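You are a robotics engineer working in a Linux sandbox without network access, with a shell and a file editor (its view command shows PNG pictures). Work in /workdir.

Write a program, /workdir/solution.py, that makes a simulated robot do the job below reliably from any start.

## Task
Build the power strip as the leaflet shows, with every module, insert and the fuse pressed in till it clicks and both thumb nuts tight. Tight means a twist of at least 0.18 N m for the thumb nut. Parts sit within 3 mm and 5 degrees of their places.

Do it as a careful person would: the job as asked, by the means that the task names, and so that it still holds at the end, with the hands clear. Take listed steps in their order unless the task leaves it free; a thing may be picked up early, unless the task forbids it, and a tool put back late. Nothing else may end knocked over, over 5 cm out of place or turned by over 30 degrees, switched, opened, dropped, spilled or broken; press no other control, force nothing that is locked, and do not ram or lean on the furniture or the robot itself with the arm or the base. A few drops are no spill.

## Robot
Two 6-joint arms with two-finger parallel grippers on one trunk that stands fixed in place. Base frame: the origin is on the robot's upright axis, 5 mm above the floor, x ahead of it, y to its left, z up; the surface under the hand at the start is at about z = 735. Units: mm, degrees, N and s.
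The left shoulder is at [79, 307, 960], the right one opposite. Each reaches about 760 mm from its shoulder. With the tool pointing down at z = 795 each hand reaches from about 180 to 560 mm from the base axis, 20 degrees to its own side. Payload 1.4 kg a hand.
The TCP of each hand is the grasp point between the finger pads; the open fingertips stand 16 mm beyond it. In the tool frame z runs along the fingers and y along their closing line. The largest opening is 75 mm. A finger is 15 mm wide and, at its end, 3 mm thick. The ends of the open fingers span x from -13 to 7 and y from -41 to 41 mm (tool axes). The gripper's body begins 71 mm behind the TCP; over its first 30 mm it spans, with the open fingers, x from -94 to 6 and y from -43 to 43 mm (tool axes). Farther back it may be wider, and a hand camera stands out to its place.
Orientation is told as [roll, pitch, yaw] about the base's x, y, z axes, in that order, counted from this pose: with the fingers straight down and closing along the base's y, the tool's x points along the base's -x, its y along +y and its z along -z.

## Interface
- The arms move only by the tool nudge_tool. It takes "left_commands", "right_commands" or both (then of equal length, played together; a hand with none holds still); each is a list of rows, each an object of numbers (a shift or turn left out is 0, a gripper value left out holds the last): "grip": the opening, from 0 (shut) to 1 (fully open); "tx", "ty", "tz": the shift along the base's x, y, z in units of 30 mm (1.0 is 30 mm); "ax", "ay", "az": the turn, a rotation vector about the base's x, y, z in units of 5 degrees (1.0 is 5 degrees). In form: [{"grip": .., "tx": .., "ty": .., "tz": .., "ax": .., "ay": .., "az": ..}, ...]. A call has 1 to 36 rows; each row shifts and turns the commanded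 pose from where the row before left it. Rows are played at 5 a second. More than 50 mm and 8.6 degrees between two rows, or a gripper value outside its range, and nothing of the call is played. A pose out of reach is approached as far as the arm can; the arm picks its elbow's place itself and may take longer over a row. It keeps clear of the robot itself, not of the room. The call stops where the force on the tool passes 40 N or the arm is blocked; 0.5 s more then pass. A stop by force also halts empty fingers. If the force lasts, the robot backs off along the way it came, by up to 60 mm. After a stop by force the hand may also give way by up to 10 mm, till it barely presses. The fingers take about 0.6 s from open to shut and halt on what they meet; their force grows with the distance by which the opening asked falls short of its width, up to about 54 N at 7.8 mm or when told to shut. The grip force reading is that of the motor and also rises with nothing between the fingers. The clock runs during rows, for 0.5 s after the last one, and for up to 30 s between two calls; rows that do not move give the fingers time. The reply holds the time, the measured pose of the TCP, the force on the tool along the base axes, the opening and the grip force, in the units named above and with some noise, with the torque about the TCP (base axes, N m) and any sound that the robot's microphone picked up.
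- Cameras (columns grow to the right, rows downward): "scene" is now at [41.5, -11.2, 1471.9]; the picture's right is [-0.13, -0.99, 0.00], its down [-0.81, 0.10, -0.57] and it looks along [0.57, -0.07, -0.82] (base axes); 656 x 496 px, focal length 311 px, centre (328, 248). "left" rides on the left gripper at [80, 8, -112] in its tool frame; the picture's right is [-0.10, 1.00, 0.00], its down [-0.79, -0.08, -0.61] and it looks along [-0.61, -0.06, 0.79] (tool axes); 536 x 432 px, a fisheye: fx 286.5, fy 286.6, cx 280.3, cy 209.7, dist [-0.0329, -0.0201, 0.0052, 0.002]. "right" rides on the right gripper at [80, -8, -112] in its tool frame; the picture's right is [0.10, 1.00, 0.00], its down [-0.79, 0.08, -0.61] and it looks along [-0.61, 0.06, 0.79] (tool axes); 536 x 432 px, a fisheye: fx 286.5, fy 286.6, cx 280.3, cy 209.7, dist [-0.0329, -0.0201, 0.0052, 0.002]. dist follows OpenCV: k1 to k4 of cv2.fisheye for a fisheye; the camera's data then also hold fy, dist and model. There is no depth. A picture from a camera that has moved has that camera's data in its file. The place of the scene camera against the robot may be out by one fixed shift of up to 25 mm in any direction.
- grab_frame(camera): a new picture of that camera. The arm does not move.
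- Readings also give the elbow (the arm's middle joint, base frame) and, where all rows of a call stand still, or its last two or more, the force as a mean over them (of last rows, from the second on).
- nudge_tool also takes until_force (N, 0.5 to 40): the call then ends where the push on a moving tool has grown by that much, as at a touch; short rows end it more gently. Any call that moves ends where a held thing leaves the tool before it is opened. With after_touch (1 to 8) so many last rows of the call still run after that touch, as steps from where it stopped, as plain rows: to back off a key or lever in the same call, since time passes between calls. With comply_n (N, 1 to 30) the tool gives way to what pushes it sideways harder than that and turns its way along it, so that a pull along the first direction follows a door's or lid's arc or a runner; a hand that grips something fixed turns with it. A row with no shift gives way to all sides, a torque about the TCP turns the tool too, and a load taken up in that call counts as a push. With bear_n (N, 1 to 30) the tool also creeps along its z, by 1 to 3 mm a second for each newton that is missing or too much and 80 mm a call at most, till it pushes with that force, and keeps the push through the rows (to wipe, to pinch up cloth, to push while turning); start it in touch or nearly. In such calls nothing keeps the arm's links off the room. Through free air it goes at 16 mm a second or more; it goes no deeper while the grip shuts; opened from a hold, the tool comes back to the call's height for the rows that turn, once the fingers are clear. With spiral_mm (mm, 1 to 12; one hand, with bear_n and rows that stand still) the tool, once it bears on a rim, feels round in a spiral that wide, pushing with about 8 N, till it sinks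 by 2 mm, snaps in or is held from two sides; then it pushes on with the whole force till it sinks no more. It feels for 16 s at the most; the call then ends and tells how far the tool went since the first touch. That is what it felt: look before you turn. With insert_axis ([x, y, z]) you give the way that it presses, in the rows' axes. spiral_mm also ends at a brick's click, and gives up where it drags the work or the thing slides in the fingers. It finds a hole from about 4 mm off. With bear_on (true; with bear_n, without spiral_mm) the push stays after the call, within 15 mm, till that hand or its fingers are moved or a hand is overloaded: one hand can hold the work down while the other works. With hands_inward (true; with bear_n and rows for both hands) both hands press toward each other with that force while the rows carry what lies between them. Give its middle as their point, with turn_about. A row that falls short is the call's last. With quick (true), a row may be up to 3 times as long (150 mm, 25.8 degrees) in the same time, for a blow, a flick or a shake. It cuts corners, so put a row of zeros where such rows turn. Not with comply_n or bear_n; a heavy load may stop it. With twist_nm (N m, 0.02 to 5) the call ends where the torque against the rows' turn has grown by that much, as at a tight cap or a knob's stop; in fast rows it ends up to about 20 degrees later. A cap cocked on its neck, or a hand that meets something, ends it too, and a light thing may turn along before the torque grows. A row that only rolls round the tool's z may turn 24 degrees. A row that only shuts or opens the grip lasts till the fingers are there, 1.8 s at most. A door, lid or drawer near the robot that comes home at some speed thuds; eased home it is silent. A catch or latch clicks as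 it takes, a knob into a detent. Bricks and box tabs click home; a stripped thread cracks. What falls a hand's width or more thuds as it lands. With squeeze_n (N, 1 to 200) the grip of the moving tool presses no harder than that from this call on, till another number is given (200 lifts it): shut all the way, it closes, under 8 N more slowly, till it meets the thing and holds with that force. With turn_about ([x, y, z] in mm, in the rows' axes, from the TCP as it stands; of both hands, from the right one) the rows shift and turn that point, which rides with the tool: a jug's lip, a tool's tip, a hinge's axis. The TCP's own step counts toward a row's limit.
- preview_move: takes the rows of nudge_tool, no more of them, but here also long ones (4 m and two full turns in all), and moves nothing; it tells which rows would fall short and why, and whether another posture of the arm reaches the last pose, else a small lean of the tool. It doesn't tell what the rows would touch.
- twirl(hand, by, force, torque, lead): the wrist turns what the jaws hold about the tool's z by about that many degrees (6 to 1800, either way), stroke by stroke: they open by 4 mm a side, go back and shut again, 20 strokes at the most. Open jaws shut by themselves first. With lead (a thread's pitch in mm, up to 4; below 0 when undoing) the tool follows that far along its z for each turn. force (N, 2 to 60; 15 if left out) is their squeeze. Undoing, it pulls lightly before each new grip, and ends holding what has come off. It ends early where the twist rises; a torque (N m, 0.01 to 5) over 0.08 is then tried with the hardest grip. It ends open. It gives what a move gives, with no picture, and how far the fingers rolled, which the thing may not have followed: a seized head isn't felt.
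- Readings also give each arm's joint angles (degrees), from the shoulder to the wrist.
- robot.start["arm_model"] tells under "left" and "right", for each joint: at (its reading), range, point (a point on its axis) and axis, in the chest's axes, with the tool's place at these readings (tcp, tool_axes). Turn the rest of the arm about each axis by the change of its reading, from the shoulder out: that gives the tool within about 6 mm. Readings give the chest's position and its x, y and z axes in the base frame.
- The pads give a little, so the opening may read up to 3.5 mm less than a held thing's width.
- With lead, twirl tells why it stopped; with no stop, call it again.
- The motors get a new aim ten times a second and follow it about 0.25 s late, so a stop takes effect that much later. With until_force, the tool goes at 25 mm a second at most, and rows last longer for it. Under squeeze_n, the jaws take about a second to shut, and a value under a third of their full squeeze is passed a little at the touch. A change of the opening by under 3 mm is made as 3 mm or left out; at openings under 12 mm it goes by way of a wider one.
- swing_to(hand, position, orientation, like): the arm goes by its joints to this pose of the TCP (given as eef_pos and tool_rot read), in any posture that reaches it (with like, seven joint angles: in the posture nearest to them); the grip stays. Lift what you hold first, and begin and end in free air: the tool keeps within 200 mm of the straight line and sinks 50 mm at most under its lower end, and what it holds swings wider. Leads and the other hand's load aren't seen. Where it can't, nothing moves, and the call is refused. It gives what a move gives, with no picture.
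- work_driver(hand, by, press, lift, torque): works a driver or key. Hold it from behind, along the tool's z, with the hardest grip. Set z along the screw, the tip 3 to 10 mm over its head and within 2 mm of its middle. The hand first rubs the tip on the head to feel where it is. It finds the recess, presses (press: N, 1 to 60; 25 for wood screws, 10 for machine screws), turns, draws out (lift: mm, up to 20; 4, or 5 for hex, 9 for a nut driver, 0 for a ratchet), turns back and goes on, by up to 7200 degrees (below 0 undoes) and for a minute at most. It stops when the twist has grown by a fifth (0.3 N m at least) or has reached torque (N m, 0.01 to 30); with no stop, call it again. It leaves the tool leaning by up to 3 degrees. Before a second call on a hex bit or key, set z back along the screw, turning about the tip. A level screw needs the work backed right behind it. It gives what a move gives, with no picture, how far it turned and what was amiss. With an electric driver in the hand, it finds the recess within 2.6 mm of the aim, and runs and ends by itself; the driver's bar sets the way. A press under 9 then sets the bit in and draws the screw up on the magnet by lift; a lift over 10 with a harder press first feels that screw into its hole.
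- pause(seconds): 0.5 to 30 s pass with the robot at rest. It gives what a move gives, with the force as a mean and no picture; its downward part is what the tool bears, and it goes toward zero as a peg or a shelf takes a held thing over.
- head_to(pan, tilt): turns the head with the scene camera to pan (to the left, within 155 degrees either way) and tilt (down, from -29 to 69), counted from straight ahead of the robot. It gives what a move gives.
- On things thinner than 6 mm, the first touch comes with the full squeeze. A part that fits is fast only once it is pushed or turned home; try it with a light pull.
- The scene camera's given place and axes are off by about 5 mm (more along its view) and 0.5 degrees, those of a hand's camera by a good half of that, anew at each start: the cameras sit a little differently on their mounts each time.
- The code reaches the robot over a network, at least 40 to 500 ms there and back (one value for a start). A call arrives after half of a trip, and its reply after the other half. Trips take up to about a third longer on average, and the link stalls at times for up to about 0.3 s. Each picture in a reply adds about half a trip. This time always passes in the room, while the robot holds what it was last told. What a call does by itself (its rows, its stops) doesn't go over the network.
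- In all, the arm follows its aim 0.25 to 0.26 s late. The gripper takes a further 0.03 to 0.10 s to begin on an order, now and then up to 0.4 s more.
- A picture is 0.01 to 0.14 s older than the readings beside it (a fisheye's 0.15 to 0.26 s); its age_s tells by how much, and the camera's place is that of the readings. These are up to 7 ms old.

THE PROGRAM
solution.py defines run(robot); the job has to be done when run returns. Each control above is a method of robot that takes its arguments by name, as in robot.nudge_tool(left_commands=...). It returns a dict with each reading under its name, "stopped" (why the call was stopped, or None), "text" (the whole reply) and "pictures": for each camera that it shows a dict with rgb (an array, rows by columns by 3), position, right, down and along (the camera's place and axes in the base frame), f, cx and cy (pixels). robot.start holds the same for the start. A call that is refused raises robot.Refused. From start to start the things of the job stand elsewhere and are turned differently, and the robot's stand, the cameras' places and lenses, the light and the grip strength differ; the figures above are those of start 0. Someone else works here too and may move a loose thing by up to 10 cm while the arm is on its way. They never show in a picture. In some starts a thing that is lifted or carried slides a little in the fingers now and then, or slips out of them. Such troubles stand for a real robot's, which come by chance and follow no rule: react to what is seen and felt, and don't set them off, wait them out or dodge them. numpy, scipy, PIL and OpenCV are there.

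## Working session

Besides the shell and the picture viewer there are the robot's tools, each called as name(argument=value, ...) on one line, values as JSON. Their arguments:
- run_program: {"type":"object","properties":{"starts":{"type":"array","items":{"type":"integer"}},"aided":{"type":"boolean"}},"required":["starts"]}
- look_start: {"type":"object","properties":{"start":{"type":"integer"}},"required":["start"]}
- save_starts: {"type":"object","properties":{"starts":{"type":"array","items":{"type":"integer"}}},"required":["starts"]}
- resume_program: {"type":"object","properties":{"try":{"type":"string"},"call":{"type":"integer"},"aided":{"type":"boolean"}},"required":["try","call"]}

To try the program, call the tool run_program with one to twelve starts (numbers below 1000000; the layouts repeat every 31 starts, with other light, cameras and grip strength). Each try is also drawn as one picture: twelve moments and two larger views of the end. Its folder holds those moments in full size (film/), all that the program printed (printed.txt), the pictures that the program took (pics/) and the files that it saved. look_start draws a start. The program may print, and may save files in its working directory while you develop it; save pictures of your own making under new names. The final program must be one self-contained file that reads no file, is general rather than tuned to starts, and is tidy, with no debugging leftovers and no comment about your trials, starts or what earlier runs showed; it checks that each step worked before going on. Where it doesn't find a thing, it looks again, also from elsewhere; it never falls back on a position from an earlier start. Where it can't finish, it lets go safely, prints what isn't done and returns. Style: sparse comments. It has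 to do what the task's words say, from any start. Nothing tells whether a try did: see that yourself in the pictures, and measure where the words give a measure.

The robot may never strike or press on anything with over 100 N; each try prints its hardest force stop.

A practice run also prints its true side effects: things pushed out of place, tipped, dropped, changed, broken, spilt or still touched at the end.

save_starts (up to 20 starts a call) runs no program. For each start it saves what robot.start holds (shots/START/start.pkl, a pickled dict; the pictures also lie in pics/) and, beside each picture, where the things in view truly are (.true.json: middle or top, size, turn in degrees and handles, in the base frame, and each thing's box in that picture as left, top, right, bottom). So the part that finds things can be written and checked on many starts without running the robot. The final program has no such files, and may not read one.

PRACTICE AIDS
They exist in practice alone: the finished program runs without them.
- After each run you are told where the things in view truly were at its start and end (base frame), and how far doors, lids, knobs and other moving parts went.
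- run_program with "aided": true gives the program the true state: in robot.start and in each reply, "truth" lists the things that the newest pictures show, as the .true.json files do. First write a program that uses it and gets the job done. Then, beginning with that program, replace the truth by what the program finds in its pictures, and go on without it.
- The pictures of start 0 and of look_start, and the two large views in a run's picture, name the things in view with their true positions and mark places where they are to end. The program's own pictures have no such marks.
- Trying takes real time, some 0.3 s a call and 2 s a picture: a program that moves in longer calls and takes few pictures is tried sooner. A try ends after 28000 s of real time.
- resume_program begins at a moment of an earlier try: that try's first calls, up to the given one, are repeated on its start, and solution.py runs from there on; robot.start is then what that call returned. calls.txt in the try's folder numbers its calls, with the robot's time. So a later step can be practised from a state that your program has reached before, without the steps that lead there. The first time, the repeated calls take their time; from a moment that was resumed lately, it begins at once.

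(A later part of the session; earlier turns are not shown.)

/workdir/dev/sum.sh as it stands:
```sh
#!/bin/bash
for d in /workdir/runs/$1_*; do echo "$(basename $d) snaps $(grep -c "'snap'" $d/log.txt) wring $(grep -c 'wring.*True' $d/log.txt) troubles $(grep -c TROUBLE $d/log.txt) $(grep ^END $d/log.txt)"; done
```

```bash
cd /workdir && cat src/f_belief.py; dev/sum.sh 066; cat dev/inject.py
```

```text
# ---------------------------------------------------------------- what is known, as one Kalman filter

# What sets an arm's true joint angles apart from its readings, each with its usual value and deviation.
FLAWS = {
    "zeros": (0, [2, 0.5, 0.5, 3.5, 2.2, 2]),
    "base": ([0, 0, 0, 0, -0.7, 0], [4, 3, 3.5, 0.3, 0.25, 0.5]),
    "cap": (8.6, [0.6]),    # the most by which the base's flaw shows in a joint
    "flex": ([0.04, 0.035, 0.03, 0.32, 0.45, 0.45], [0.02, 0.015, 0.015, 0.1, 0.12, 0.15]),     # degrees per N m
    "play": ([0.17, 0.09, 0.09, 0.08, 0.12, 0.04], [0.03] * 6),
    "drift": (0, [0.45, 0.45, 0.45, 0.08, 0.08, 0.08]),
    "mount": (0, [2.5, 2.5, 2.5, 0.3, 0.3, 0.3]),
}
OFFSETTING = np.zeros((6, 6))   # the base's flaw tends to make up for the zeros
OFFSETTING[[0, 2, 1, 5, 5], [3, 3, 4, 4, 0]] = 3.6, -1, 1.3, 0.3, -1
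SLIDE = np.array([2, 0.1, 2, 0.3, 4, 0.3])     # the ways in which a part can move between the fingers
LYING = np.array([3, 3, 0.02, 0.02, 0.02, 3])  # on the table
LEANING = np.array([3, 3, 6, 7, 7, 6])         # and on other things


@dataclass(eq=False)
class Part:
    kind: str
    local: np.ndarray = None    # pose on its carrier
    carrier: object = None      # an arm, another part, or None for the table
    slots: slice = None
    unsure: bool = False        # it may lie the other way round


class Belief:
    """Estimates the arms' flaws, the cameras' mounts, the table's height, the kit's scale and the parts' poses."""

    def __init__(self, start, arms):
        self.x, self.P, self.parts = np.zeros(0), np.zeros((0, 0)), []
        self.slots = {"table": self.add([10], 738), "scale": self.add([0.05], 1), "scene": self.add([14] * 3 + [0.5] * 3)}
        self.mounts, self.postures = {}, {arm: arm.q for arm in arms}
        for arm in arms:
            self.mounts[arm] = inv(arm.pose) @ View.given_pose(start["pictures"][arm.name])
            self.slots[arm] = {name: self.add(sigmas, usual) for name, (usual, sigmas) in FLAWS.items()}

    def add(self, sigmas, values=0):
        first = len(self.x)
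        self.x = np.r_[self.x, np.zeros(len(sigmas)) + values]
        self.P = block_diag(self.P, np.diag(np.square(sigmas)))
        return slice(first, len(self.x))

    @property
    def table(self):
        return self.x[self.slots["table"]][0]

    @property
    def scale(self):
        return self.x[self.slots["scale"]][0]

    def error(self, arm, q, ahead=0):
        """How far the true joint angles lie from readings, with the aims so far ahead; and the terms that make it up."""
        zeros, base, cap, flex, play = (self.x[slots] for slots in list(self.slots[arm].values())[:5])
        load = weight(arm.side, q) - SPRING * ahead
        slack = np.tanh(load / 0.15)
        J = jacobian(arm.side, q, np.zeros(3))
        lever = shoulder(arm.side) - frames(arm.side, q)[-1][..., :3, 3]
        J[..., :3, :] += np.radians(np.cross(J[..., 3:, :], lever[..., None], axis=-2))
        gain = np.linalg.inv(J)
        bend = gain @ (base + OFFSETTING @ zeros)
        share = np.minimum(1, cap / np.abs(bend).max(-1, keepdims=True))
        return zeros + share * bend + flex * load + play * slack, (gain, bend, share, load, slack)

    def tool(self, arm, q=None, ahead=0):
        """A tool's true pose and its derivatives by the state: now, or at other readings."""
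        q, ahead = (arm.q, arm.aim - arm.q) if q is None else (q, ahead)
        error, (gain, bend, share, load, slack) = self.error(arm, q, ahead)
        j = np.abs(bend).argmax()
        capped = (share < 1) * bend[:, None] / bend[j]
        gain = share * (gain - capped * gain[j])
        slots, J, joints = self.slots[arm], np.zeros((6, len(self.x))), jacobian(arm.side, q + error, np.zeros(3))
        effects = np.eye(6) + gain @ OFFSETTING, gain, capped * np.sign(bend[j]), np.diag(load), np.diag(slack)
        for name, slope in zip(FLAWS, effects):
            J[:, slots[name]] = joints @ slope
        J[:, slots["drift"]] = np.eye(6)
        return moved(frames(arm.side, q + error)[-1], self.x[slots["drift"]]), J

    def joints(self, arm, goal, ahead=0):
        """The readings at which the tool truly has this pose."""
        return self.readings(arm, inverse(arm.side, moved(goal, -self.x[self.slots[arm]["drift"]])), ahead)

    def readings(self, arm, true, ahead=0, rounds=6):
        q = true
        for _ in range(rounds):
            q = true - self.error(arm, np.clip(q, LOWEST, HIGHEST), ahead)[0]
        return q

    def camera(self, view):
        if view.arm is None:
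            J = np.zeros((6, len(self.x)))
            J[:, self.slots["scene"]] = np.eye(6)
            return moved(view.given, self.x[self.slots["scene"]]), J
        (tool, J), slots = self.tool(view.arm), self.slots[view.arm]["mount"]
        pose = tool @ moved(self.mounts[view.arm], self.x[slots])
        J = carried(J, tool[:3, 3], pose[:3, 3])
        J[:, slots] = np.kron(np.eye(2), tool[:3, :3])
        return pose, J

    def base(self, carrier):
        """A carrier's pose, its derivatives, and along which axes places on it grow with the kit's scale."""
        if isinstance(carrier, Arm):
            return *self.tool(carrier), np.zeros(3)
        if carrier is not None:
            return *self.place(carrier), np.ones(3)
        J = np.zeros((6, len(self.x)))
        J[2, self.slots["table"]] = 1
        return shift(0, 0, self.table), J, UP

    def place(self, part):
        base, J, grows = self.base(part.carrier)
        reach = part.local[:3, 3] * grows
        pose = base @ shift(reach * (self.scale - 1)) @ part.local
        J = carried(J, base[:3, 3], pose[:3, 3])
        J[:3, self.slots["scale"]] += (base[:3, :3] @ reach)[:, None]
        if part.slots:
            J[:, part.slots] = np.kron(np.eye(2), base[:3, :3])
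        return pose, J

    def pose(self, part):
        return self.place(part)[0]

    def body(self, part):
        solids = finger_solids(part.carrier.gap) if part.kind == "fingers" else SHAPES[part.kind]
        return Body(solids, self.pose(part), 1.0 if part.kind in UNSCALED else self.scale)

    def bodies(self, *without):
        return [self.body(part) for part in self.parts if part not in without]

    def occupied(self, point):
        """Whether a point lies well inside one of the small parts."""
        return any(norm(middle_of(part.kind, self.scale, self.pose(part)) - point) < extent(part.kind).min() / 2
                   for part in self.parts if extent(part.kind).max() < 100)

    def assembly(self, part):
        """A part's body with all that it carries, and the bodies of everything else."""
        body, riders = self.body(part), [each for each in self.parts if each.carrier is part]
        body.riders = [self.body(each) for each in riders]
        return body, self.bodies(part, *riders)

    def put(self, part, carrier, pose, sigmas):
        """Starts a part's estimate afresh at a pose in the room; the doubts are along the carrier's axes."""
        if part.slots is None:
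            part.slots = self.add(sigmas)
        if part not in self.parts:
            self.parts.append(part)
        base, _, grows = self.base(carrier)
        part.carrier, part.local = carrier, inv(base) @ pose
        part.local[:3, 3] /= 1 + grows * (self.scale - 1)
        self.P[part.slots], self.P[:, part.slots] = 0, 0
        self.P[part.slots, part.slots] = np.diag(np.square(sigmas))

    def forget(self, part):
        self.parts = [each for each in self.parts if each is not part]

    def age(self, arm):
        """What the arm's model leaves unexplained changes as the arm moves on, most of all when it is stretched."""
        slots, kept = self.slots[arm]["drift"], np.exp(-np.sqrt(np.abs(arm.q - self.postures[arm]).max() / 60))
        gain, bend = self.error(arm, arm.q)[1][:2]
        stretch = np.clip((np.abs(bend) + 5 * norm(gain[:, :3], axis=1)).max() / FLAWS["cap"][0] - 0.8, 0, 1)
        self.x[slots] *= kept
        self.P[slots] *= kept
        self.P[:, slots] *= kept
        self.P[slots, slots] += np.diag(FLAWS["drift"][1] + stretch * np.array([5, 5, 1.5, 0, 0, 0.4])) ** 2 * (1 - kept ** 2)
        self.postures[arm] = arm.q

    def orient(self, view):
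        """Brings a view's pose up to date and gives its derivatives."""
        view.pose, J = self.camera(view)
        view.screens = [self.body(Part("fingers", np.eye(4), view.arm))] if view.arm else []
        return J

    def expect(self, view, part):
        """The derivatives of where a part seems to be in a view."""
        Jc, (pose, J) = self.orient(view), self.place(part)
        H = J - carried(Jc, view.eye, pose[:3, 3])
        if part.kind == "fingers":
            view.screens = []
        if part.kind not in UNSCALED:
            H[:3, self.slots["scale"]] -= (pose[:3, 3] - view.eye)[:, None] / self.scale
        return H

    def measure(self, view, part, least, doubts=()):
        """Fits a part where it is expected and, if this share of its edges is there, learns from the fit.

        Unless it fits well, the doubts are added, and stay if they make it fit clearly better."""
        H, (body, others), best = self.expect(view, part), self.assembly(part), None
        ray = np.r_[body.pose[:3, 3] - view.eye, 0, 0, 0] * 0.3 / np.ptp(body.bounds(), axis=0).max()    # sizes are a little off
        plenty, fewest = (0.86, 150) if part.kind == "channel" else (least + 0.1, 15)
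        for factor, handicap in ((0, 0), (1, 0.05), (4, 0.08)):
            P = self.P.copy()
            for slots, sigmas in doubts:
                P[slots, slots] += np.diag(sigmas) ** 2 * factor ** 2
            S = H @ P @ H.T + np.diag([0.05] * 3 + [0.02] * 3) ** 2 + np.outer(ray, ray)
            fit = locate(view, body, S, others)
            step = offset(body.pose, fit.pose)
            score = fit.share - handicap - (step @ np.linalg.solve(S, step) > 40)
            if not best or score > best[0]:
                best = score, fit, P, S, step
            end_on = part.carrier is view.arm and fit.expected < 25    # so few edges would fit almost any tilt
            if score > (least if end_on else plenty) or not doubts or fit.expected < fewest:
                break
        score, fit, P, S, step = best
        fit.good = score >= least
        if fit.good:
            link = P @ H.T
            self.x += link @ np.linalg.solve(S, step)
            P -= link @ np.linalg.solve(np.eye(6) + fit.info @ S, fit.info) @ link.T
            self.P = (P + P.T) / 2
            for each in self.parts:
                each.local, self.x[each.slots] = moved(each.local, self.x[each.slots]), 0
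        return fit

    def anchor(self, view, channel, least=0.66):
        """Learns from the channel, even if it has been shoved or the arm is far off. Each part on it blurs the fit."""
        doubts = [(self.slots[view.arm][name], factor * np.array(FLAWS[name][1]))
                  for name, factor in (("zeros", 0.05), ("base", 0.12), ("drift", 4))]
        least -= 0.01 * sum(part.carrier is channel for part in self.parts)
        return self.measure(view, channel, least, [*doubts, (channel.slots, [2, 2, 0, 0, 0, 0.7])])

    def verify(self, view, part):
        """Learns from a part, even if it has slid a little."""
        lying = [(part.slots, LYING), (self.slots[view.arm]["drift"], [0.7, 0.7, 1.5, 0, 0, 0])]
        return self.measure(view, part, 0.62, {view.arm: [(part.slots, SLIDE)], None: lying}.get(part.carrier, ()))

    def review(self, view, part, again=True):
        """Turns a loose part another way round if it then fits better; gives by how much the best way wins."""
        self.orient(view)
        body, others = self.assembly(part)
        if part.kind in MODULES and not part.unsure and body.pose[:3, 2] @ unit(view.eye - body.pose[:3, 3]) < 0.3:
            return 0    # all sides but its face look alike
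        flat = body.pose[2, 3] < resting(part.kind, self.scale, body.pose, self.table + 4)[2, 3]

        def laid(pose):
            return resting(part.kind, self.scale, pose, self.table) if flat else pose

        fits = [refine(view, body.at(laid(pose)), stiffness([3, 3, 1, 0.3, 0.3, 2]), others, (4, 2))
                for pose in lookalikes(part.kind, self.scale, body.pose, part.unsure)]
        *_, second, best = sorted([Fit(None, 99), *fits], key=lambda fit: fit.merit)
        if best.merit > fits[0].merit + 2 + 0.03 * min(best.expected, 120) and best.share > 0.6:
            self.put(part, None, laid(best.pose), LYING if flat else LEANING / 2)
            self.measure(view, part, 0.6)
            if again:
                return self.review(view, part, False)
        return best.merit - second.merit


066_start196 snaps 9 wring 0 troubles 14 END 1443 6547s undone [cover nut nut]
066_start197 snaps 8 wring 0 troubles 24 END 1329 4100s undone [fuse]
066_start198 snaps 0 wring 0 troubles 7 END 159 521s undone [fuse module white module red module white module charger data module end block end block fuse blue insert yellow insert cover nut nut]
066_start199 snaps 9 wring 0 troubles 12 END 847 2160s undone []
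066_start200 snaps 9 wring 0 troubles 14 END 703 1753s undone [nut]
066_start201 snaps 3 wring 0 troubles 10 END 607 2550s undone [white module charger data module end block end block fuse blue insert yellow insert cover nut nut]
066_start202 snaps 9 wring 0 troubles 6 END 785 2121s undone []
066_start203 snaps 0 wring 0 troubles 8 END 191 577s undone [fuse module white module red module white module charger data module end block end block fuse blue insert yellow insert cover nut nut]
066_start205 snaps 0 wring 0 troubles 7 END 160 585s undone [fuse module white module red module white module charger data module end block end block fuse blue insert yellow insert cover nut nut]
066_start207 snaps 9 wring 0 troubles 18 END 799 2033s undone [nut]
# practice only: opens the fingers during a carry, to exercise the recovery
RNG=np.random.default_rng(); DROP=[]; BUDGET=[0]
_cross=Rig.cross
def cross(self,arm,goal,**o):
    if self.load(arm) and BUDGET[0] and sys._getframe(2).f_code.co_name in('insert','put_down') and (sys._getframe(2).f_code.co_name=='insert' or RNG.random()<.5): DROP.append(1); BUDGET[0]=0
    return _cross(self,arm,goal,**o)
Rig.cross=cross
class Dropper:
    def __init__(s,r): s.r=r
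    def __getattr__(s,k): return getattr(s.r,k)
    def nudge_tool(s,**kw):
        if not DROP: return s.r.nudge_tool(**kw)
        DROP.clear(); key=[k for k in kw if k.endswith('_commands')][0]; rows=kw[key]; k=RNG.integers(min(28,max(1,len(rows)-3)))
        rows=rows[:k+3]; rows[k]['grip']=1.0
        out=dict(s.r.nudge_tool(**{key:rows+[{},{'grip':0.0},{},{},{}]})); out['stopped']=f'stopped in row {k}: INJECTED left the tool'; return out
def run(robot):
    job=begin(Dropper(robot),Assembly)
    try:
        survey(job)
        Assembly.tighten=lambda s,seat:None
        for seat in job.seats:
            BUDGET[0]=RNG.random()<(.4 if seat.kind in MODULES else .75)
            try: job.persist(job.install,seat,ATTEMPTS)
            except Trouble:
                log('FAILED',seat.kind); checkpoint(job,'failed')
                if seat.kind in MODULES+('cover','nut','end block'): break
                job.recover()
            checkpoint(job,seat.kind)
    except Exception: log(traceback.format_exc())
    flush_view(); log('END',ROBOT.n,'%.0fs'%(time.time()-T0),'undone',[s.kind for s in job.seats if not s.done])
```

```bash
cd /workdir && export OMP_NUM_THREADS=1 && cat dev/lg.py dev/ov.py dev/rm.py && cat dev/lib.py && cat dev/harness.py
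```

```text
# lg.py RUN[_S] [from [to]] : compact log (env V=1: with all views)
import sys,glob,re,os
r=sys.argv[1]; d=glob.glob(f'/workdir/runs/{int(r.split("_")[0]):03d}_start{r.split("_")[1] if "_" in r else "*"}')[0]
lo,hi=(list(map(int,sys.argv[2:4]))+[0,10**9][len(sys.argv[2:4]):]); n=0; out=''; V=os.environ.get('V')
for l in open(d+'/log.txt'):
    l=l.strip(); m=re.match(r'(?:see |== CHECKPOINT |!call |TROUBLE )?(\d+) ',l); n=int(m[1]) if m else n
    if not lo<=n<=hi or re.match(r'[~^]+$',l) or re.search(r"\{'stops so far': '[^']*'\}",l): continue
    if re.search(r'(draw_channel|lift) \(\d+\)$',l): continue
    if l.startswith('see'):
        if 'fingers' in l: continue
        m=re.search(r'(\S+) (\d+) \[(.*)\]',l)
        if not V and 'BAD' not in l and float(m[1])>.74 and max(abs(float(x)) for x in m[3].split())<2.5: continue
        l=re.sub(r'see (\d+) (\w\w\w)[a-z ]*',r'@\1 \2 ',l); l=re.sub(r' \[(-?0\.[0-3] ?){3}\]','',l)
    l=re.sub(r'^\d+ settle \((\d)\) \[(\S+ \S+ \S+) .*',r's\1[\2]',l); l=re.sub(r'^(\d+) lower \(\d+\) ',r'\1L',l); l=re.sub(r'^\d+ press \(\d+\) (F\d+) ',r'\1',l)
    l=re.sub(r'^\d+ spin \(\d+\) ','t',l); l=re.sub(r'^s0\[.*','',l)
    l=re.sub(r"!call \d+ nudge_tool \{'heard': '(\w+)'.*",r'*\1*',l); l=re.sub(r'^\d+ take \(\d+\) (gap \S+) inhand \[(\S+) \S+ (\S+) \S+ (\S+).*',r'\1 [\2 \3 \4]',l)
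    if l.startswith('!call') and 'stopped' in l: continue
    l=re.sub(r'(; the commanded| \(the readings| cpu \d).*','',l).replace(' module','').replace('CHECKPOINT ','')
    l=l.replace('-0.0','0').replace(' 0.0',' 0').replace('[0.0','[0'); l=re.sub(r'(?<![\d])0\.','.',l); l=re.sub(r'(\d\d\d)\.\d',r'\1',l); l=re.sub(r'(\d)\.0\b',r'\1',l)
    out+=('\n' if ' take ' in l and 'at [' in l or l.startswith(('==','File','Trace','TROUBLE')) else ' ')+l[:260]
print(out)
# ov.py RUN_S z x0,y0,x1,y1|- call[r] ... 
import sys; sys.path.insert(0,'/workdir/dev')
from lib import *
ims=[]; z=float(sys.argv[2]); c=None if sys.argv[3]=='-' else tuple(map(int,sys.argv[3].split(',')))
for n in sys.argv[4:]:
    r=sys.argv[1]
    if '/' in n: r,n=n.split('/')
    v,bs=logview(r,int(n.rstrip('r'))); ims.append(overlay(v,[] if n[-1]=='r' else bs,z=z,crop=c,text=n))
mont(ims,max(1,min(len(ims),1650//ims[0].shape[1])))
import sys; sys.path.insert(0,'/workdir/dev')
from dr import *
ims=[]
for i,(s,c,n,kind,job,v,t,T) in enumerate(scenes()):
    if i%3!=int(sys.argv[1]) or not T or (len(sys.argv)>2 and not re.search(sys.argv[2],kind)): continue
    B=job.belief; t0=time.time(); S=Search(B,v); f=S.rummage(kind,t)
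    print(s,n,kind,S.convinces(kind,f,0.8),'share %.2f n %.0f col %.2f'%(f.share,f.count,f.colour),'err',np.round(middle_of(kind,B.scale,f.pose)-T['centre']),'tilt',round(angle(f.pose[:3,2],UP)),T['tilt'],'h',round(T['centre'][2]-B.table),'from trace',round(norm(np.array(T['centre'][:2])-t[:2])),'%.0fs'%(time.time()-t0),flush=True)
    ims.append(overlay(v,[Body(SHAPES[kind],f.pose,B.scale)],z=2,crop=130,text=f'{s}/{n} {kind} {f.share:.2f}'))
mont(ims,5,'/tmp/a%s.png'%sys.argv[1])
import glob,pickle,sys,time
def load(upto='z'):
    src=''.join(open(f).read() for f in sorted(glob.glob('/workdir/src/*.py')) if f.split('/')[-1][0]<=upto)
    import os; t='/tmp/_sol%d'%os.getpid(); open(t,'w').write(src); os.replace(t,'/tmp/_sol.py'); sys.path.insert(0,'/tmp')
load()
from _sol import *
np.set_printoptions(precision=2,suppress=True,linewidth=160)
def overlay(view,bodies,others=(),z=2,crop=None,text=''):
    im=cv2.resize((255*(view.rgb/255.)**0.7).astype('uint8'),None,fx=z,fy=z,interpolation=cv2.INTER_CUBIC)
    U=[]
    for b in bodies:
        o=Outline(view,b,[x for x in bodies if x is not b]+list(others))
        if len(o.points)==0: continue
        uv,ac,gap,cl=o.match(view,b.pose,2); U.append(uv)
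        for p,g,c in zip(uv,gap/o.slack*.9,cl):
            cv2.circle(im,tuple(np.round(((p+.5)*z-.5)*16).astype(int)),14,(0,255,0) if c>.3 and abs(g)<.9 else (255,0,0),-1,cv2.LINE_AA,4)
    if isinstance(crop,int):
        c=(U[0].min(0)+U[0].max(0))/2 if U else view.centre; h,w=view.rgb.shape[:2]
        x0=int(np.clip(c[0]-crop/2,0,w-crop));y0=int(np.clip(c[1]-crop/2,0,h-crop)); crop=(x0,y0,x0+crop,y0+crop)
    if crop: im=im[int(crop[1]*z):int(crop[1]*z)+int((crop[3]-crop[1])*z),int(crop[0]*z):int(crop[0]*z)+int((crop[2]-crop[0])*z)]
    if view.dist is not None: im=im[::-1,::-1]
    im=im.copy(); cv2.putText(im,text,(3,14),0,.45,(255,255,0),1)
    return im
def mont(ims,cols,out='/tmp/a.png'):
    h=max(i.shape[0] for i in ims);w=max(i.shape[1] for i in ims)
    ims=[np.pad(i,((0,h-i.shape[0]),(0,w-i.shape[1]),(0,0))) for i in ims]
    while len(ims)%cols: ims.append(ims[0]*0)
    cv2.imwrite(out,np.vstack([np.hstack(ims[i:i+cols]) for i in range(0,len(ims),cols)])[...,::-1])
def toolpose(l,h):
    T=shift(l[h+'_eef_pos']); T[:3,:3]=Rotation.from_euler('xyz',l[h+'_tool_rot'],degrees=True).as_matrix()@np.diag([-1.,1,-1]); return T
def oldlog(n):
    L=pickle.load(open(glob.glob(f'/workdir/runs/{n:03d}_*/log.pkl')[0],'rb')); return L[0] if isinstance(L,tuple) else L
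def rundir(r): r=str(r); return glob.glob(f'/workdir/runs/{int(r.split("_")[0]):03d}_start{r.split("_")[1] if "_" in r else "*"}')[0]
def getview(d,n,arms):
    D=pickle.load(open(f'{d}/v/{n}.pkl','rb')); D['pic']['rgb']=cv2.imdecode(D['pic']['rgb'],1); a=None
    if D['pic']['arm']: nm,q,aim=D['pic']['arm']; a=arms[nm=='right']; a.q,a.aim,a.gap=q,aim,D['gap']
    return View(D['pic'],a),D
def views(d): return sorted(int(f.split('/')[-1][:-4]) for f in glob.glob(d+'/v/*.pkl'))
def fresh(d):
    class R: start=pickle.load(open(d+'/start.pkl','rb'))
    return Rig(R)
def logview(run,n,arms=None):
    D=pickle.load(open(f'{rundir(run)}/v/{n}.pkl','rb')); D['pic']['rgb']=cv2.imdecode(D['pic']['rgb'],1); v=View(D['pic']); bs=[]
    if D['ms']:
        k,P,S,v.pose,tool,others=D['ms'][-1]; v.screens=[Body(finger_solids(D['gap']),tool)] if D['gap'] is not None else []; v.tool=tool
        for k,P in [(k,P)]+others:
            if k in SHAPES: bs.append(Body(SHAPES[k],P,1 if k in UNSCALED else S)); bs[-1].kind=k
    return v,bs
def state(name):
    import _sol,types
    m=types.ModuleType('built'); m.__dict__.update(_sol.__dict__); sys.modules['built']=m
    r,c=name.split('/'); return pickle.load(open(f'{rundir(r)}/c{c}.pkl','rb'))[0]
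# ======================= dev harness
import pickle, time, traceback, os, sys
np.set_printoptions(precision=2,suppress=True,linewidth=200)
KIND={'module channel':'channel','strip cover':'cover','charger module':'charger','thumb nut':'nut','fuse carrier':'fuse'}
LOGF=None; VIEWS=[]; TRUTH=[]
def fmt(x):
    if isinstance(x,(np.ndarray,list,tuple)): return '['+' '.join(fmt(v) for v in x)+']'
    if isinstance(x,(float,np.floating)): return '%.1f'%x
    if isinstance(x,Part): return x.kind
    if isinstance(x,Arm): return x.name
    return str(x)
def log(*a):
    global LOGF
    LOGF=LOGF or open('log.txt','w'); print(*map(fmt,a),file=LOGF,flush=True)
class Proxy:
    def __init__(s,r,n=0): s.r=r; s.n=n; s.start=r.start; s.Refused=r.Refused; s.c=s.t=s.cs=0
    def __getattr__(s,k):
        def f(**kw):
            if time.time()-T0>LIMIT: raise RuntimeError('time limit')
            s.n+=1; c=time.process_time()-s.c; out=getattr(s.r,k)(**kw); s.c=time.process_time()
            rows=len(kw.get('left_commands',kw.get('right_commands',[]))); dt=out.get('t',s.t)-s.t; s.cs+=c
            if 't' in out:
                if s.t and dt-s.cs>rows/5+3.5: log('   !call',s.n,'slow',dt,'rows',rows,'cpu',s.cs)
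                s.t=out['t']; s.cs=0
            if out.get('truth'): TRUTH[:]=out['truth']
            x={k:v for k,v in out.items() if v and not k.startswith(('left_','right_','chest','head','left joints','right joints')) and k not in('t','text','truth','pictures','stops so far') and not k.startswith('stopped in')}
            if x: log('   !call',s.n,k,x)
            return out
        return f
def flush_view():
    if VIEWS:
        pickle.dump(MOVES,open('moves.pkl','wb'))
        n,pic,view,ms,gap=VIEWS.pop(); os.makedirs('v',exist_ok=True)
        pickle.dump(dict(pic={**pic,'rgb':cv2.imencode('.png',np.asarray(pic['rgb']))[1]},ms=ms,gap=gap),open(f'v/{n}.pkl','wb'))
_measure=Belief.measure
def measure(self,view,part,*a,**k):
    self.orient(view); P0=inv(view.pose)@self.pose(part); f=_measure(self,view,part,*a,**k)
    if f.expected and VIEWS and VIEWS[0][2] is view:
        self.orient(view); VIEWS[0][3].append((part.kind,self.pose(part),self.scale,view.pose,view.arm and self.tool(view.arm)[0],[(p.kind,self.pose(p)) for p in self.parts if p is not part]))
        log('     see',VIEWS[0][0],part.kind,'%.2f'%f.share,int(f.count),fmt(offset(P0,inv(view.pose)@self.pose(part))[:3]),'' if f.good else 'BAD')
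    return f
Belief.measure=measure
_vinit=View.__init__
def vinit(self,picture,arm=None):
    _vinit(self,picture,arm)
    if ROBOT: flush_view(); VIEWS.append((ROBOT.n,{**picture,"arm":arm and (arm.name,arm.q,arm.aim)},self,[],arm and arm.gap))
View.__init__=vinit; ROBOT=None
def traced(cls,name,before=None,after=None):
    if not hasattr(cls,name): return
    f=getattr(cls,name)
    def g(self,*a,**k):
        n=ROBOT.n if ROBOT else 0
        if before and ROBOT: log(ROBOT.n,name,*before(self,*a,**k))
        out=f(self,*a,**k)
        if after and ROBOT: log('  ',ROBOT.n,name,f'({ROBOT.n-n})',*after(self,out,*a,**k))
        return out
    setattr(cls,name,g)
_play=Arm.play; MOVES=[]
def play(self,*a,**k):
    q0=self.q; _play(self,*a,**k); MOVES.append((ROBOT.n,self.side,sys._getframe(2).f_code.co_name if sys._getframe(1).f_code.co_name=='follow' else sys._getframe(1).f_code.co_name,q0,self.q,self.aim,self.reply[self.name+'_force'],self.reply[self.name+'_ft_torque'],self.gap))
Arm.play=play
def lean(T): return angle(-T[:3,2],UP)*np.sign(-T[2,0] or 1)
traced(Rig,'settle',after=lambda s,o,arm,tool,tol,frame=np.eye(4),*a,**k:[offset(tool@frame,s.tool(arm)@frame)])
traced(Handling,'take',before=lambda s,p,m:[p,m.arm,'at',s.belief.pose(p)[:3,3],'w',m.width,'lean',lean(s.belief.pose(p)@m.grasp),'->',lean(m.target@m.grasp),m.target[:3,3],'final' if m.final else 'stage',m.cost],
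   after=lambda s,o,p,m:['gap',m.arm.gap,'inhand',offset(np.eye(4),p.local@m.grasp)])
def truth_near(p):
    if TRUTH: t=min(TRUTH,key=lambda t:norm(np.array(t['centre'])-p)); return {k:v for k,v in t.items() if k!='size'}
def checkpoint(job,name):
    job.robot=None; pickle.dump(MOVES,open('moves.pkl','wb'))
    for a in job.arms: a.robot=None; a.reply={k:v for k,v in a.reply.items() if k not in('pictures','truth')}
    pickle.dump((job,ROBOT.n),open(f'c{ROBOT.n}.pkl','wb')); log('== CHECKPOINT',ROBOT.n,name,'%.0fs'%(time.time()-T0),'cpu %.0f'%time.process_time()); job.robot=ROBOT
    for a in job.arms: a.robot=ROBOT
def begin(robot,cls,state=None):
    global ROBOT,T0
    ROBOT=Proxy(robot); T0=time.time()
    if not state: pickle.dump({**robot.start,'pictures':{k:{**p,'rgb':None} for k,p in robot.start['pictures'].items()}},open('start.pkl','wb')); return cls(ROBOT)
    state=[s for s in state.split(',') if s.split('/')[0].split('_')[1]==os.getcwd().split('_')[-1]] or [state]
    job,ROBOT.n=pickle.load(open(f'/workdir/runs/{state[0]}.pkl','rb')); job.robot=ROBOT; job.__class__=cls
    for a in job.arms: a.robot=ROBOT
    return job
def rel(job,part,goal): return offset(np.eye(4),inv(goal)@job.belief.pose(part))
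traced(Assembly,'lower',after=lambda s,o,seat,p,g,d:[rel(s,p,s.home(seat,g))[:3]])
traced(Assembly,'press',after=lambda s,o,p,g,f,*y:['F%.0f'%f,rel(s,p,g)[:3]])
def nut_angle(job,seat,arm):
    if not TRUTH or not seat.snug: return []
    ROBOT.grab_frame(camera=arm.name); p=job.home(seat)[:3,3]; T=[t for t in TRUTH if t['name']=='thumb nut' and norm(t['centre']-p)<60]
    log('NUT',ROBOT.n,T and {k:v for k,v in T[0].items() if k not in('size','name','box')}); return []
traced(Assembly,'wring',after=lambda s,o,seat,arm,p:[o,'idle',np.median(seat.twists or 0)*100,'now',arm.twist*100,'turns',seat.turns]+nut_angle(s,seat,arm))
traced(Assembly,'spin',after=lambda s,o,seat,arm,p:[round(arm.twist*100)]+nut_angle(s,seat,arm))
traced(Assembly,'stroke',after=lambda s,o,seat:[o[0],len(o[1])*7.5,lean(o[1][0])])
traced(Handling,'fingertips',after=lambda s,o,*a:[float(o[0]),o[1],lean(o[2])])
traced(Handling,'draw_channel',after=lambda s,o:[o,s.belief.pose(s.channel)[:2,3]] if o else [])
traced(Handling,'lift',after=lambda s,o,p,h:[] if o else ['STUCK'])
traced(Handling,'recover',before=lambda s:[])
traced(Scout,'seek',before=lambda s,k,a:[k])
def tr(job,p):
    c=middle_of(p.kind,job.belief.scale,job.belief.pose(p)); t=truth_near(c)
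    return [t['name'],np.array(t['centre'])-c,t['tilt']] if t else []
traced(Assembly,'admit',after=lambda s,o,seat:[rel(s,seat.part,s.home(seat,s.belief.pose(seat.part)))[2],*tr(s,seat.part)[1:]])
traced(Assembly,'gauge',after=lambda s,o,*a:[float(o)])
_id=Search.identify
def identify(self,kind,lead,rest):
    f=_id(self,kind,lead,rest); c=middle_of(kind,self.belief.scale,f.pose); t=truth_near(c)
    if ROBOT: print(ROBOT.n,kind,'%.2f %.2f %.2f n%d rest%.0f'%(lead[3],f.share,f.colour,f.expected,angle(rest[2,:3],UP)),fmt(c),t and (t['name'],round(norm(np.array(t['centre'])-c))),file=open('ident.txt','a'))
    return f
Search.identify=identify
_tinit=Trouble.__init__
def tinit(self,*a): _tinit(self,*a); log('TROUBLE',ROBOT.n,*a)
Trouble.__init__=tinit
def survey(job):
    job.survey(); B=job.belief; log('survey table',B.table,'scale',B.scale*1000,'missing',[k for k,n in KIT.items() if len(job.known(k))<n]); job.overview()
    for p in B.parts[2:]:
        t=tr(job,p)
        if t and (norm(t[1])>12 or p.kind.split()[-1][:4] not in t[0]): log('  ??',p,B.pose(p)[:3,3],*t)
    checkpoint(job,'survey')
def whole(robot,state=None,upto=15):
    job=begin(robot,Assembly,state)
    try:
        if not state: survey(job)
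        for seat in job.seats[:upto]:
            if not seat.done: job.persist(job.install,seat,ATTEMPTS); checkpoint(job,seat.kind)
        if upto>14: job.persist(job.tighten,job.seats[-2],ATTEMPTS)
    except Exception: log(traceback.format_exc())
    global LIMIT; LIMIT+=600
    try: checkpoint(job,'end'); job.withdraw()
    except Exception: log(traceback.format_exc())
    flush_view(); log('END',ROBOT.n,'%.0fs'%(time.time()-T0),'undone',[s.kind for s in job.seats[:upto] if not s.done])
ATTEMPTS=7; LIMIT=9000
```

```bash
cd /workdir && export OMP_NUM_THREADS=1 && python3 dev/lg.py 066_198 90 160 | cut -c1-200 | tail -70
```

```text
 95 seek fuse @98 fus .69 83 [-.2 -.1 .5] @100 fus .53 46 BAD @100 fus .53 46 BAD
TROUBLE 100 the fuse isn't where it should be 100 recover 107 seek fuse @109 fus .69 71 [-.7 .3 1] @111 fus .49 40 BAD @111 fus .49 40 BAD
TROUBLE 111 the fuse isn't where it should be 111 recover 118 seek fuse @121 fus .69 73 [-.4 -.6 1] @123 fus .49 47 BAD @123 fus .49 47 BAD
TROUBLE 123 the fuse isn't where it should be 123 recover 130 seek fuse @133 fus .71 80 [-.1 -.2 .6] @135 cha .70 473 [.5 -.1 .1] @135 fus .54 43 BAD @135 fus .54 43 BAD
TROUBLE 135 the fuse isn't where it should be 135 recover 142 seek fuse @145 fus .66 70 [-.9 -.8 .1] @147 fus .64 85 BAD @147 fus .64 85 BAD
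TROUBLE 147 the fuse isn't where it should be 147 recover 154 seek fuse @157 fus .74 82 @159 cha .72 509 [.2 1.9 1.2] @159 fus .35 29 BAD @159 fus .35 29 BAD
TROUBLE 159 the fuse isn't where it should be FAILED fuse
== 159 failed 521s END 159 521s undone [fuse white red white charger data end block end block fuse blue insert yellow insert cover nut nut]
```

```bash
cd /workdir && export OMP_NUM_THREADS=1 && python3 dev/ov.py 66_198 2 200 98 98r 100 100r 145 147 157 159 && cp /tmp/a.png /tmp/a1.png; python3 dev/lg.py 066_203 100 200 | cut -c1-200 | tail -12;  python3 dev/lg.py 066_205 80 200 | cut -c1-200 | tail -12
```

```text
115 take fuse left at [393 116 771] w 47.4 lean 54 -> -36 [495 389 753] final 9 s1[-1 0 -.4] gap 46.8 [-.8 -.2 .3]
TROUBLE 127 the left arm stopped short: stopped in row 8 (left hand): the held thing left the tool 127 recover 134 seek fuse @136 fus .79 72 [-.2 -.7 2.5] @138 fus .74 93 [1 2.1 -4.9] @140 fus .84 59 
140 take fuse left at [495 395 803] w 47.4 lean 58.3 -> -24 [389 113 771] stage 20.9 @144 cha .69 639 [.1 .6 1.1] @144 fus .80 98 [-2.9 2.1 -3.4] s1[-.2 -.4 .7]
TROUBLE 147 the fingers missed the fuse 147 recover
154 take fuse left at [492 392 803] w 47.4 lean 52.4 -> -30 [396 139 772] stage 22.6 @156 fus .74 71 s1[-.1 .9 -.5]
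TROUBLE 159 the fingers missed the fuse 159 recover
166 take fuse left at [493 392 804] w 47.4 lean 34.5 -> -48 [310 459 772] stage 26.5 @168 fus .80 81 [3.2 1 -2.3] s1[-1 .2 .4]
TROUBLE 171 the fingers missed the fuse 171 recover
178 take fuse left at [491 395 804] w 47.4 lean 46.5 -> -36 [393 143 772] stage 22.6 @180 fus .62 57 BAD @180 fus .62 57 BAD
TROUBLE 180 the fuse isn't where it should be 180 recover @187 cha .71 131 187 seek fuse @191 fus .70 78 BAD @191 fus .70 78 BAD
TROUBLE 191 the fuse isn't where it should be FAILED fuse
== 191 failed 577s END 191 577s undone [fuse white red white charger data end block end block fuse blue insert yellow insert cover nut nut]

== 81 survey 226s
81 take fuse left at [310 -52 738] w 45.9 lean 0 -> 0 [490 195 744] final 5.3 s2[-.4 -.4 1.2] gap 45.2 [-.7 -.5 -.2]
TROUBLE 91 the left arm stopped short: stopped in row 13: INJECTED left the tool 91 recover 98 seek fuse @100 fus .65 57 @102 fus .23 27 BAD @102 fus .23 27 BAD
TROUBLE 102 the fuse isn't where it should be 102 recover 109 seek fuse @111 cha .70 351 BAD @111 fus .72 76 [-.4 -.4 1.3] @113 cha .64 396 BAD @113 fus .58 49 BAD @113 fus .74 53 [.1 -.4 .7] @113 fus
113 take fuse left at [484 231 781] w 45.9 lean -10.1 -> 60 [417 -177 762] stage 28.3 @116 cha .83 987 [2.9 0 .5] @116 fus .69 39 BAD @116 fus .69 39 BAD
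TROUBLE 116 the fuse isn't where it should be 116 recover 123 seek fuse @125 cha .70 348 @127 cha .70 453 @127 fus .45 43 BAD @127 fus .45 43 BAD
TROUBLE 127 the fuse isn't where it should be 127 recover 134 seek fuse @136 cha .63 268 BAD @136 fus .74 92 @138 cha .70 455 @138 fus .49 43 BAD @138 fus .49 43 BAD
TROUBLE 138 the fuse isn't where it should be 138 recover 145 seek fuse @147 cha .64 263 BAD @147 fus .63 70 [.2 .4 -.7] @149 fus .46 44 BAD @149 fus .46 44 BAD
TROUBLE 149 the fuse isn't where it should be 149 recover 156 seek fuse @158 cha .65 281 BAD @160 fus .37 41 BAD @160 fus .37 41 BAD
TROUBLE 160 the fuse isn't where it should be FAILED fuse
== 160 failed 585s END 160 585s undone [fuse white red white charger data end block end block fuse blue insert yellow insert cover nut nut]Traceback (most recent call last):
  File "/workdir/dev/ov.py", line 8, in <module>
    v,bs=logview(r,int(n.rstrip('r'))); ims.append(overlay(v,[] if n[-1]=='r' else bs,z=z,crop=c,text=n))
                                                   ~~~~~~~^^^^^^^^^^^^^^^^^^^^^^^^^^^^^^^^^^^^^^^^^^^^^^
  File "/workdir/dev/lib.py", line 20, in overlay
    if crop: im=im[int(crop[1]*z):int(crop[1]*z)+int((crop[3]-crop[1])*z),int(crop[0]*z):int(crop[0]*z)+int((crop[2]-crop[0])*z)]
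                       ~~~~^^^
IndexError: tuple index out of range
```

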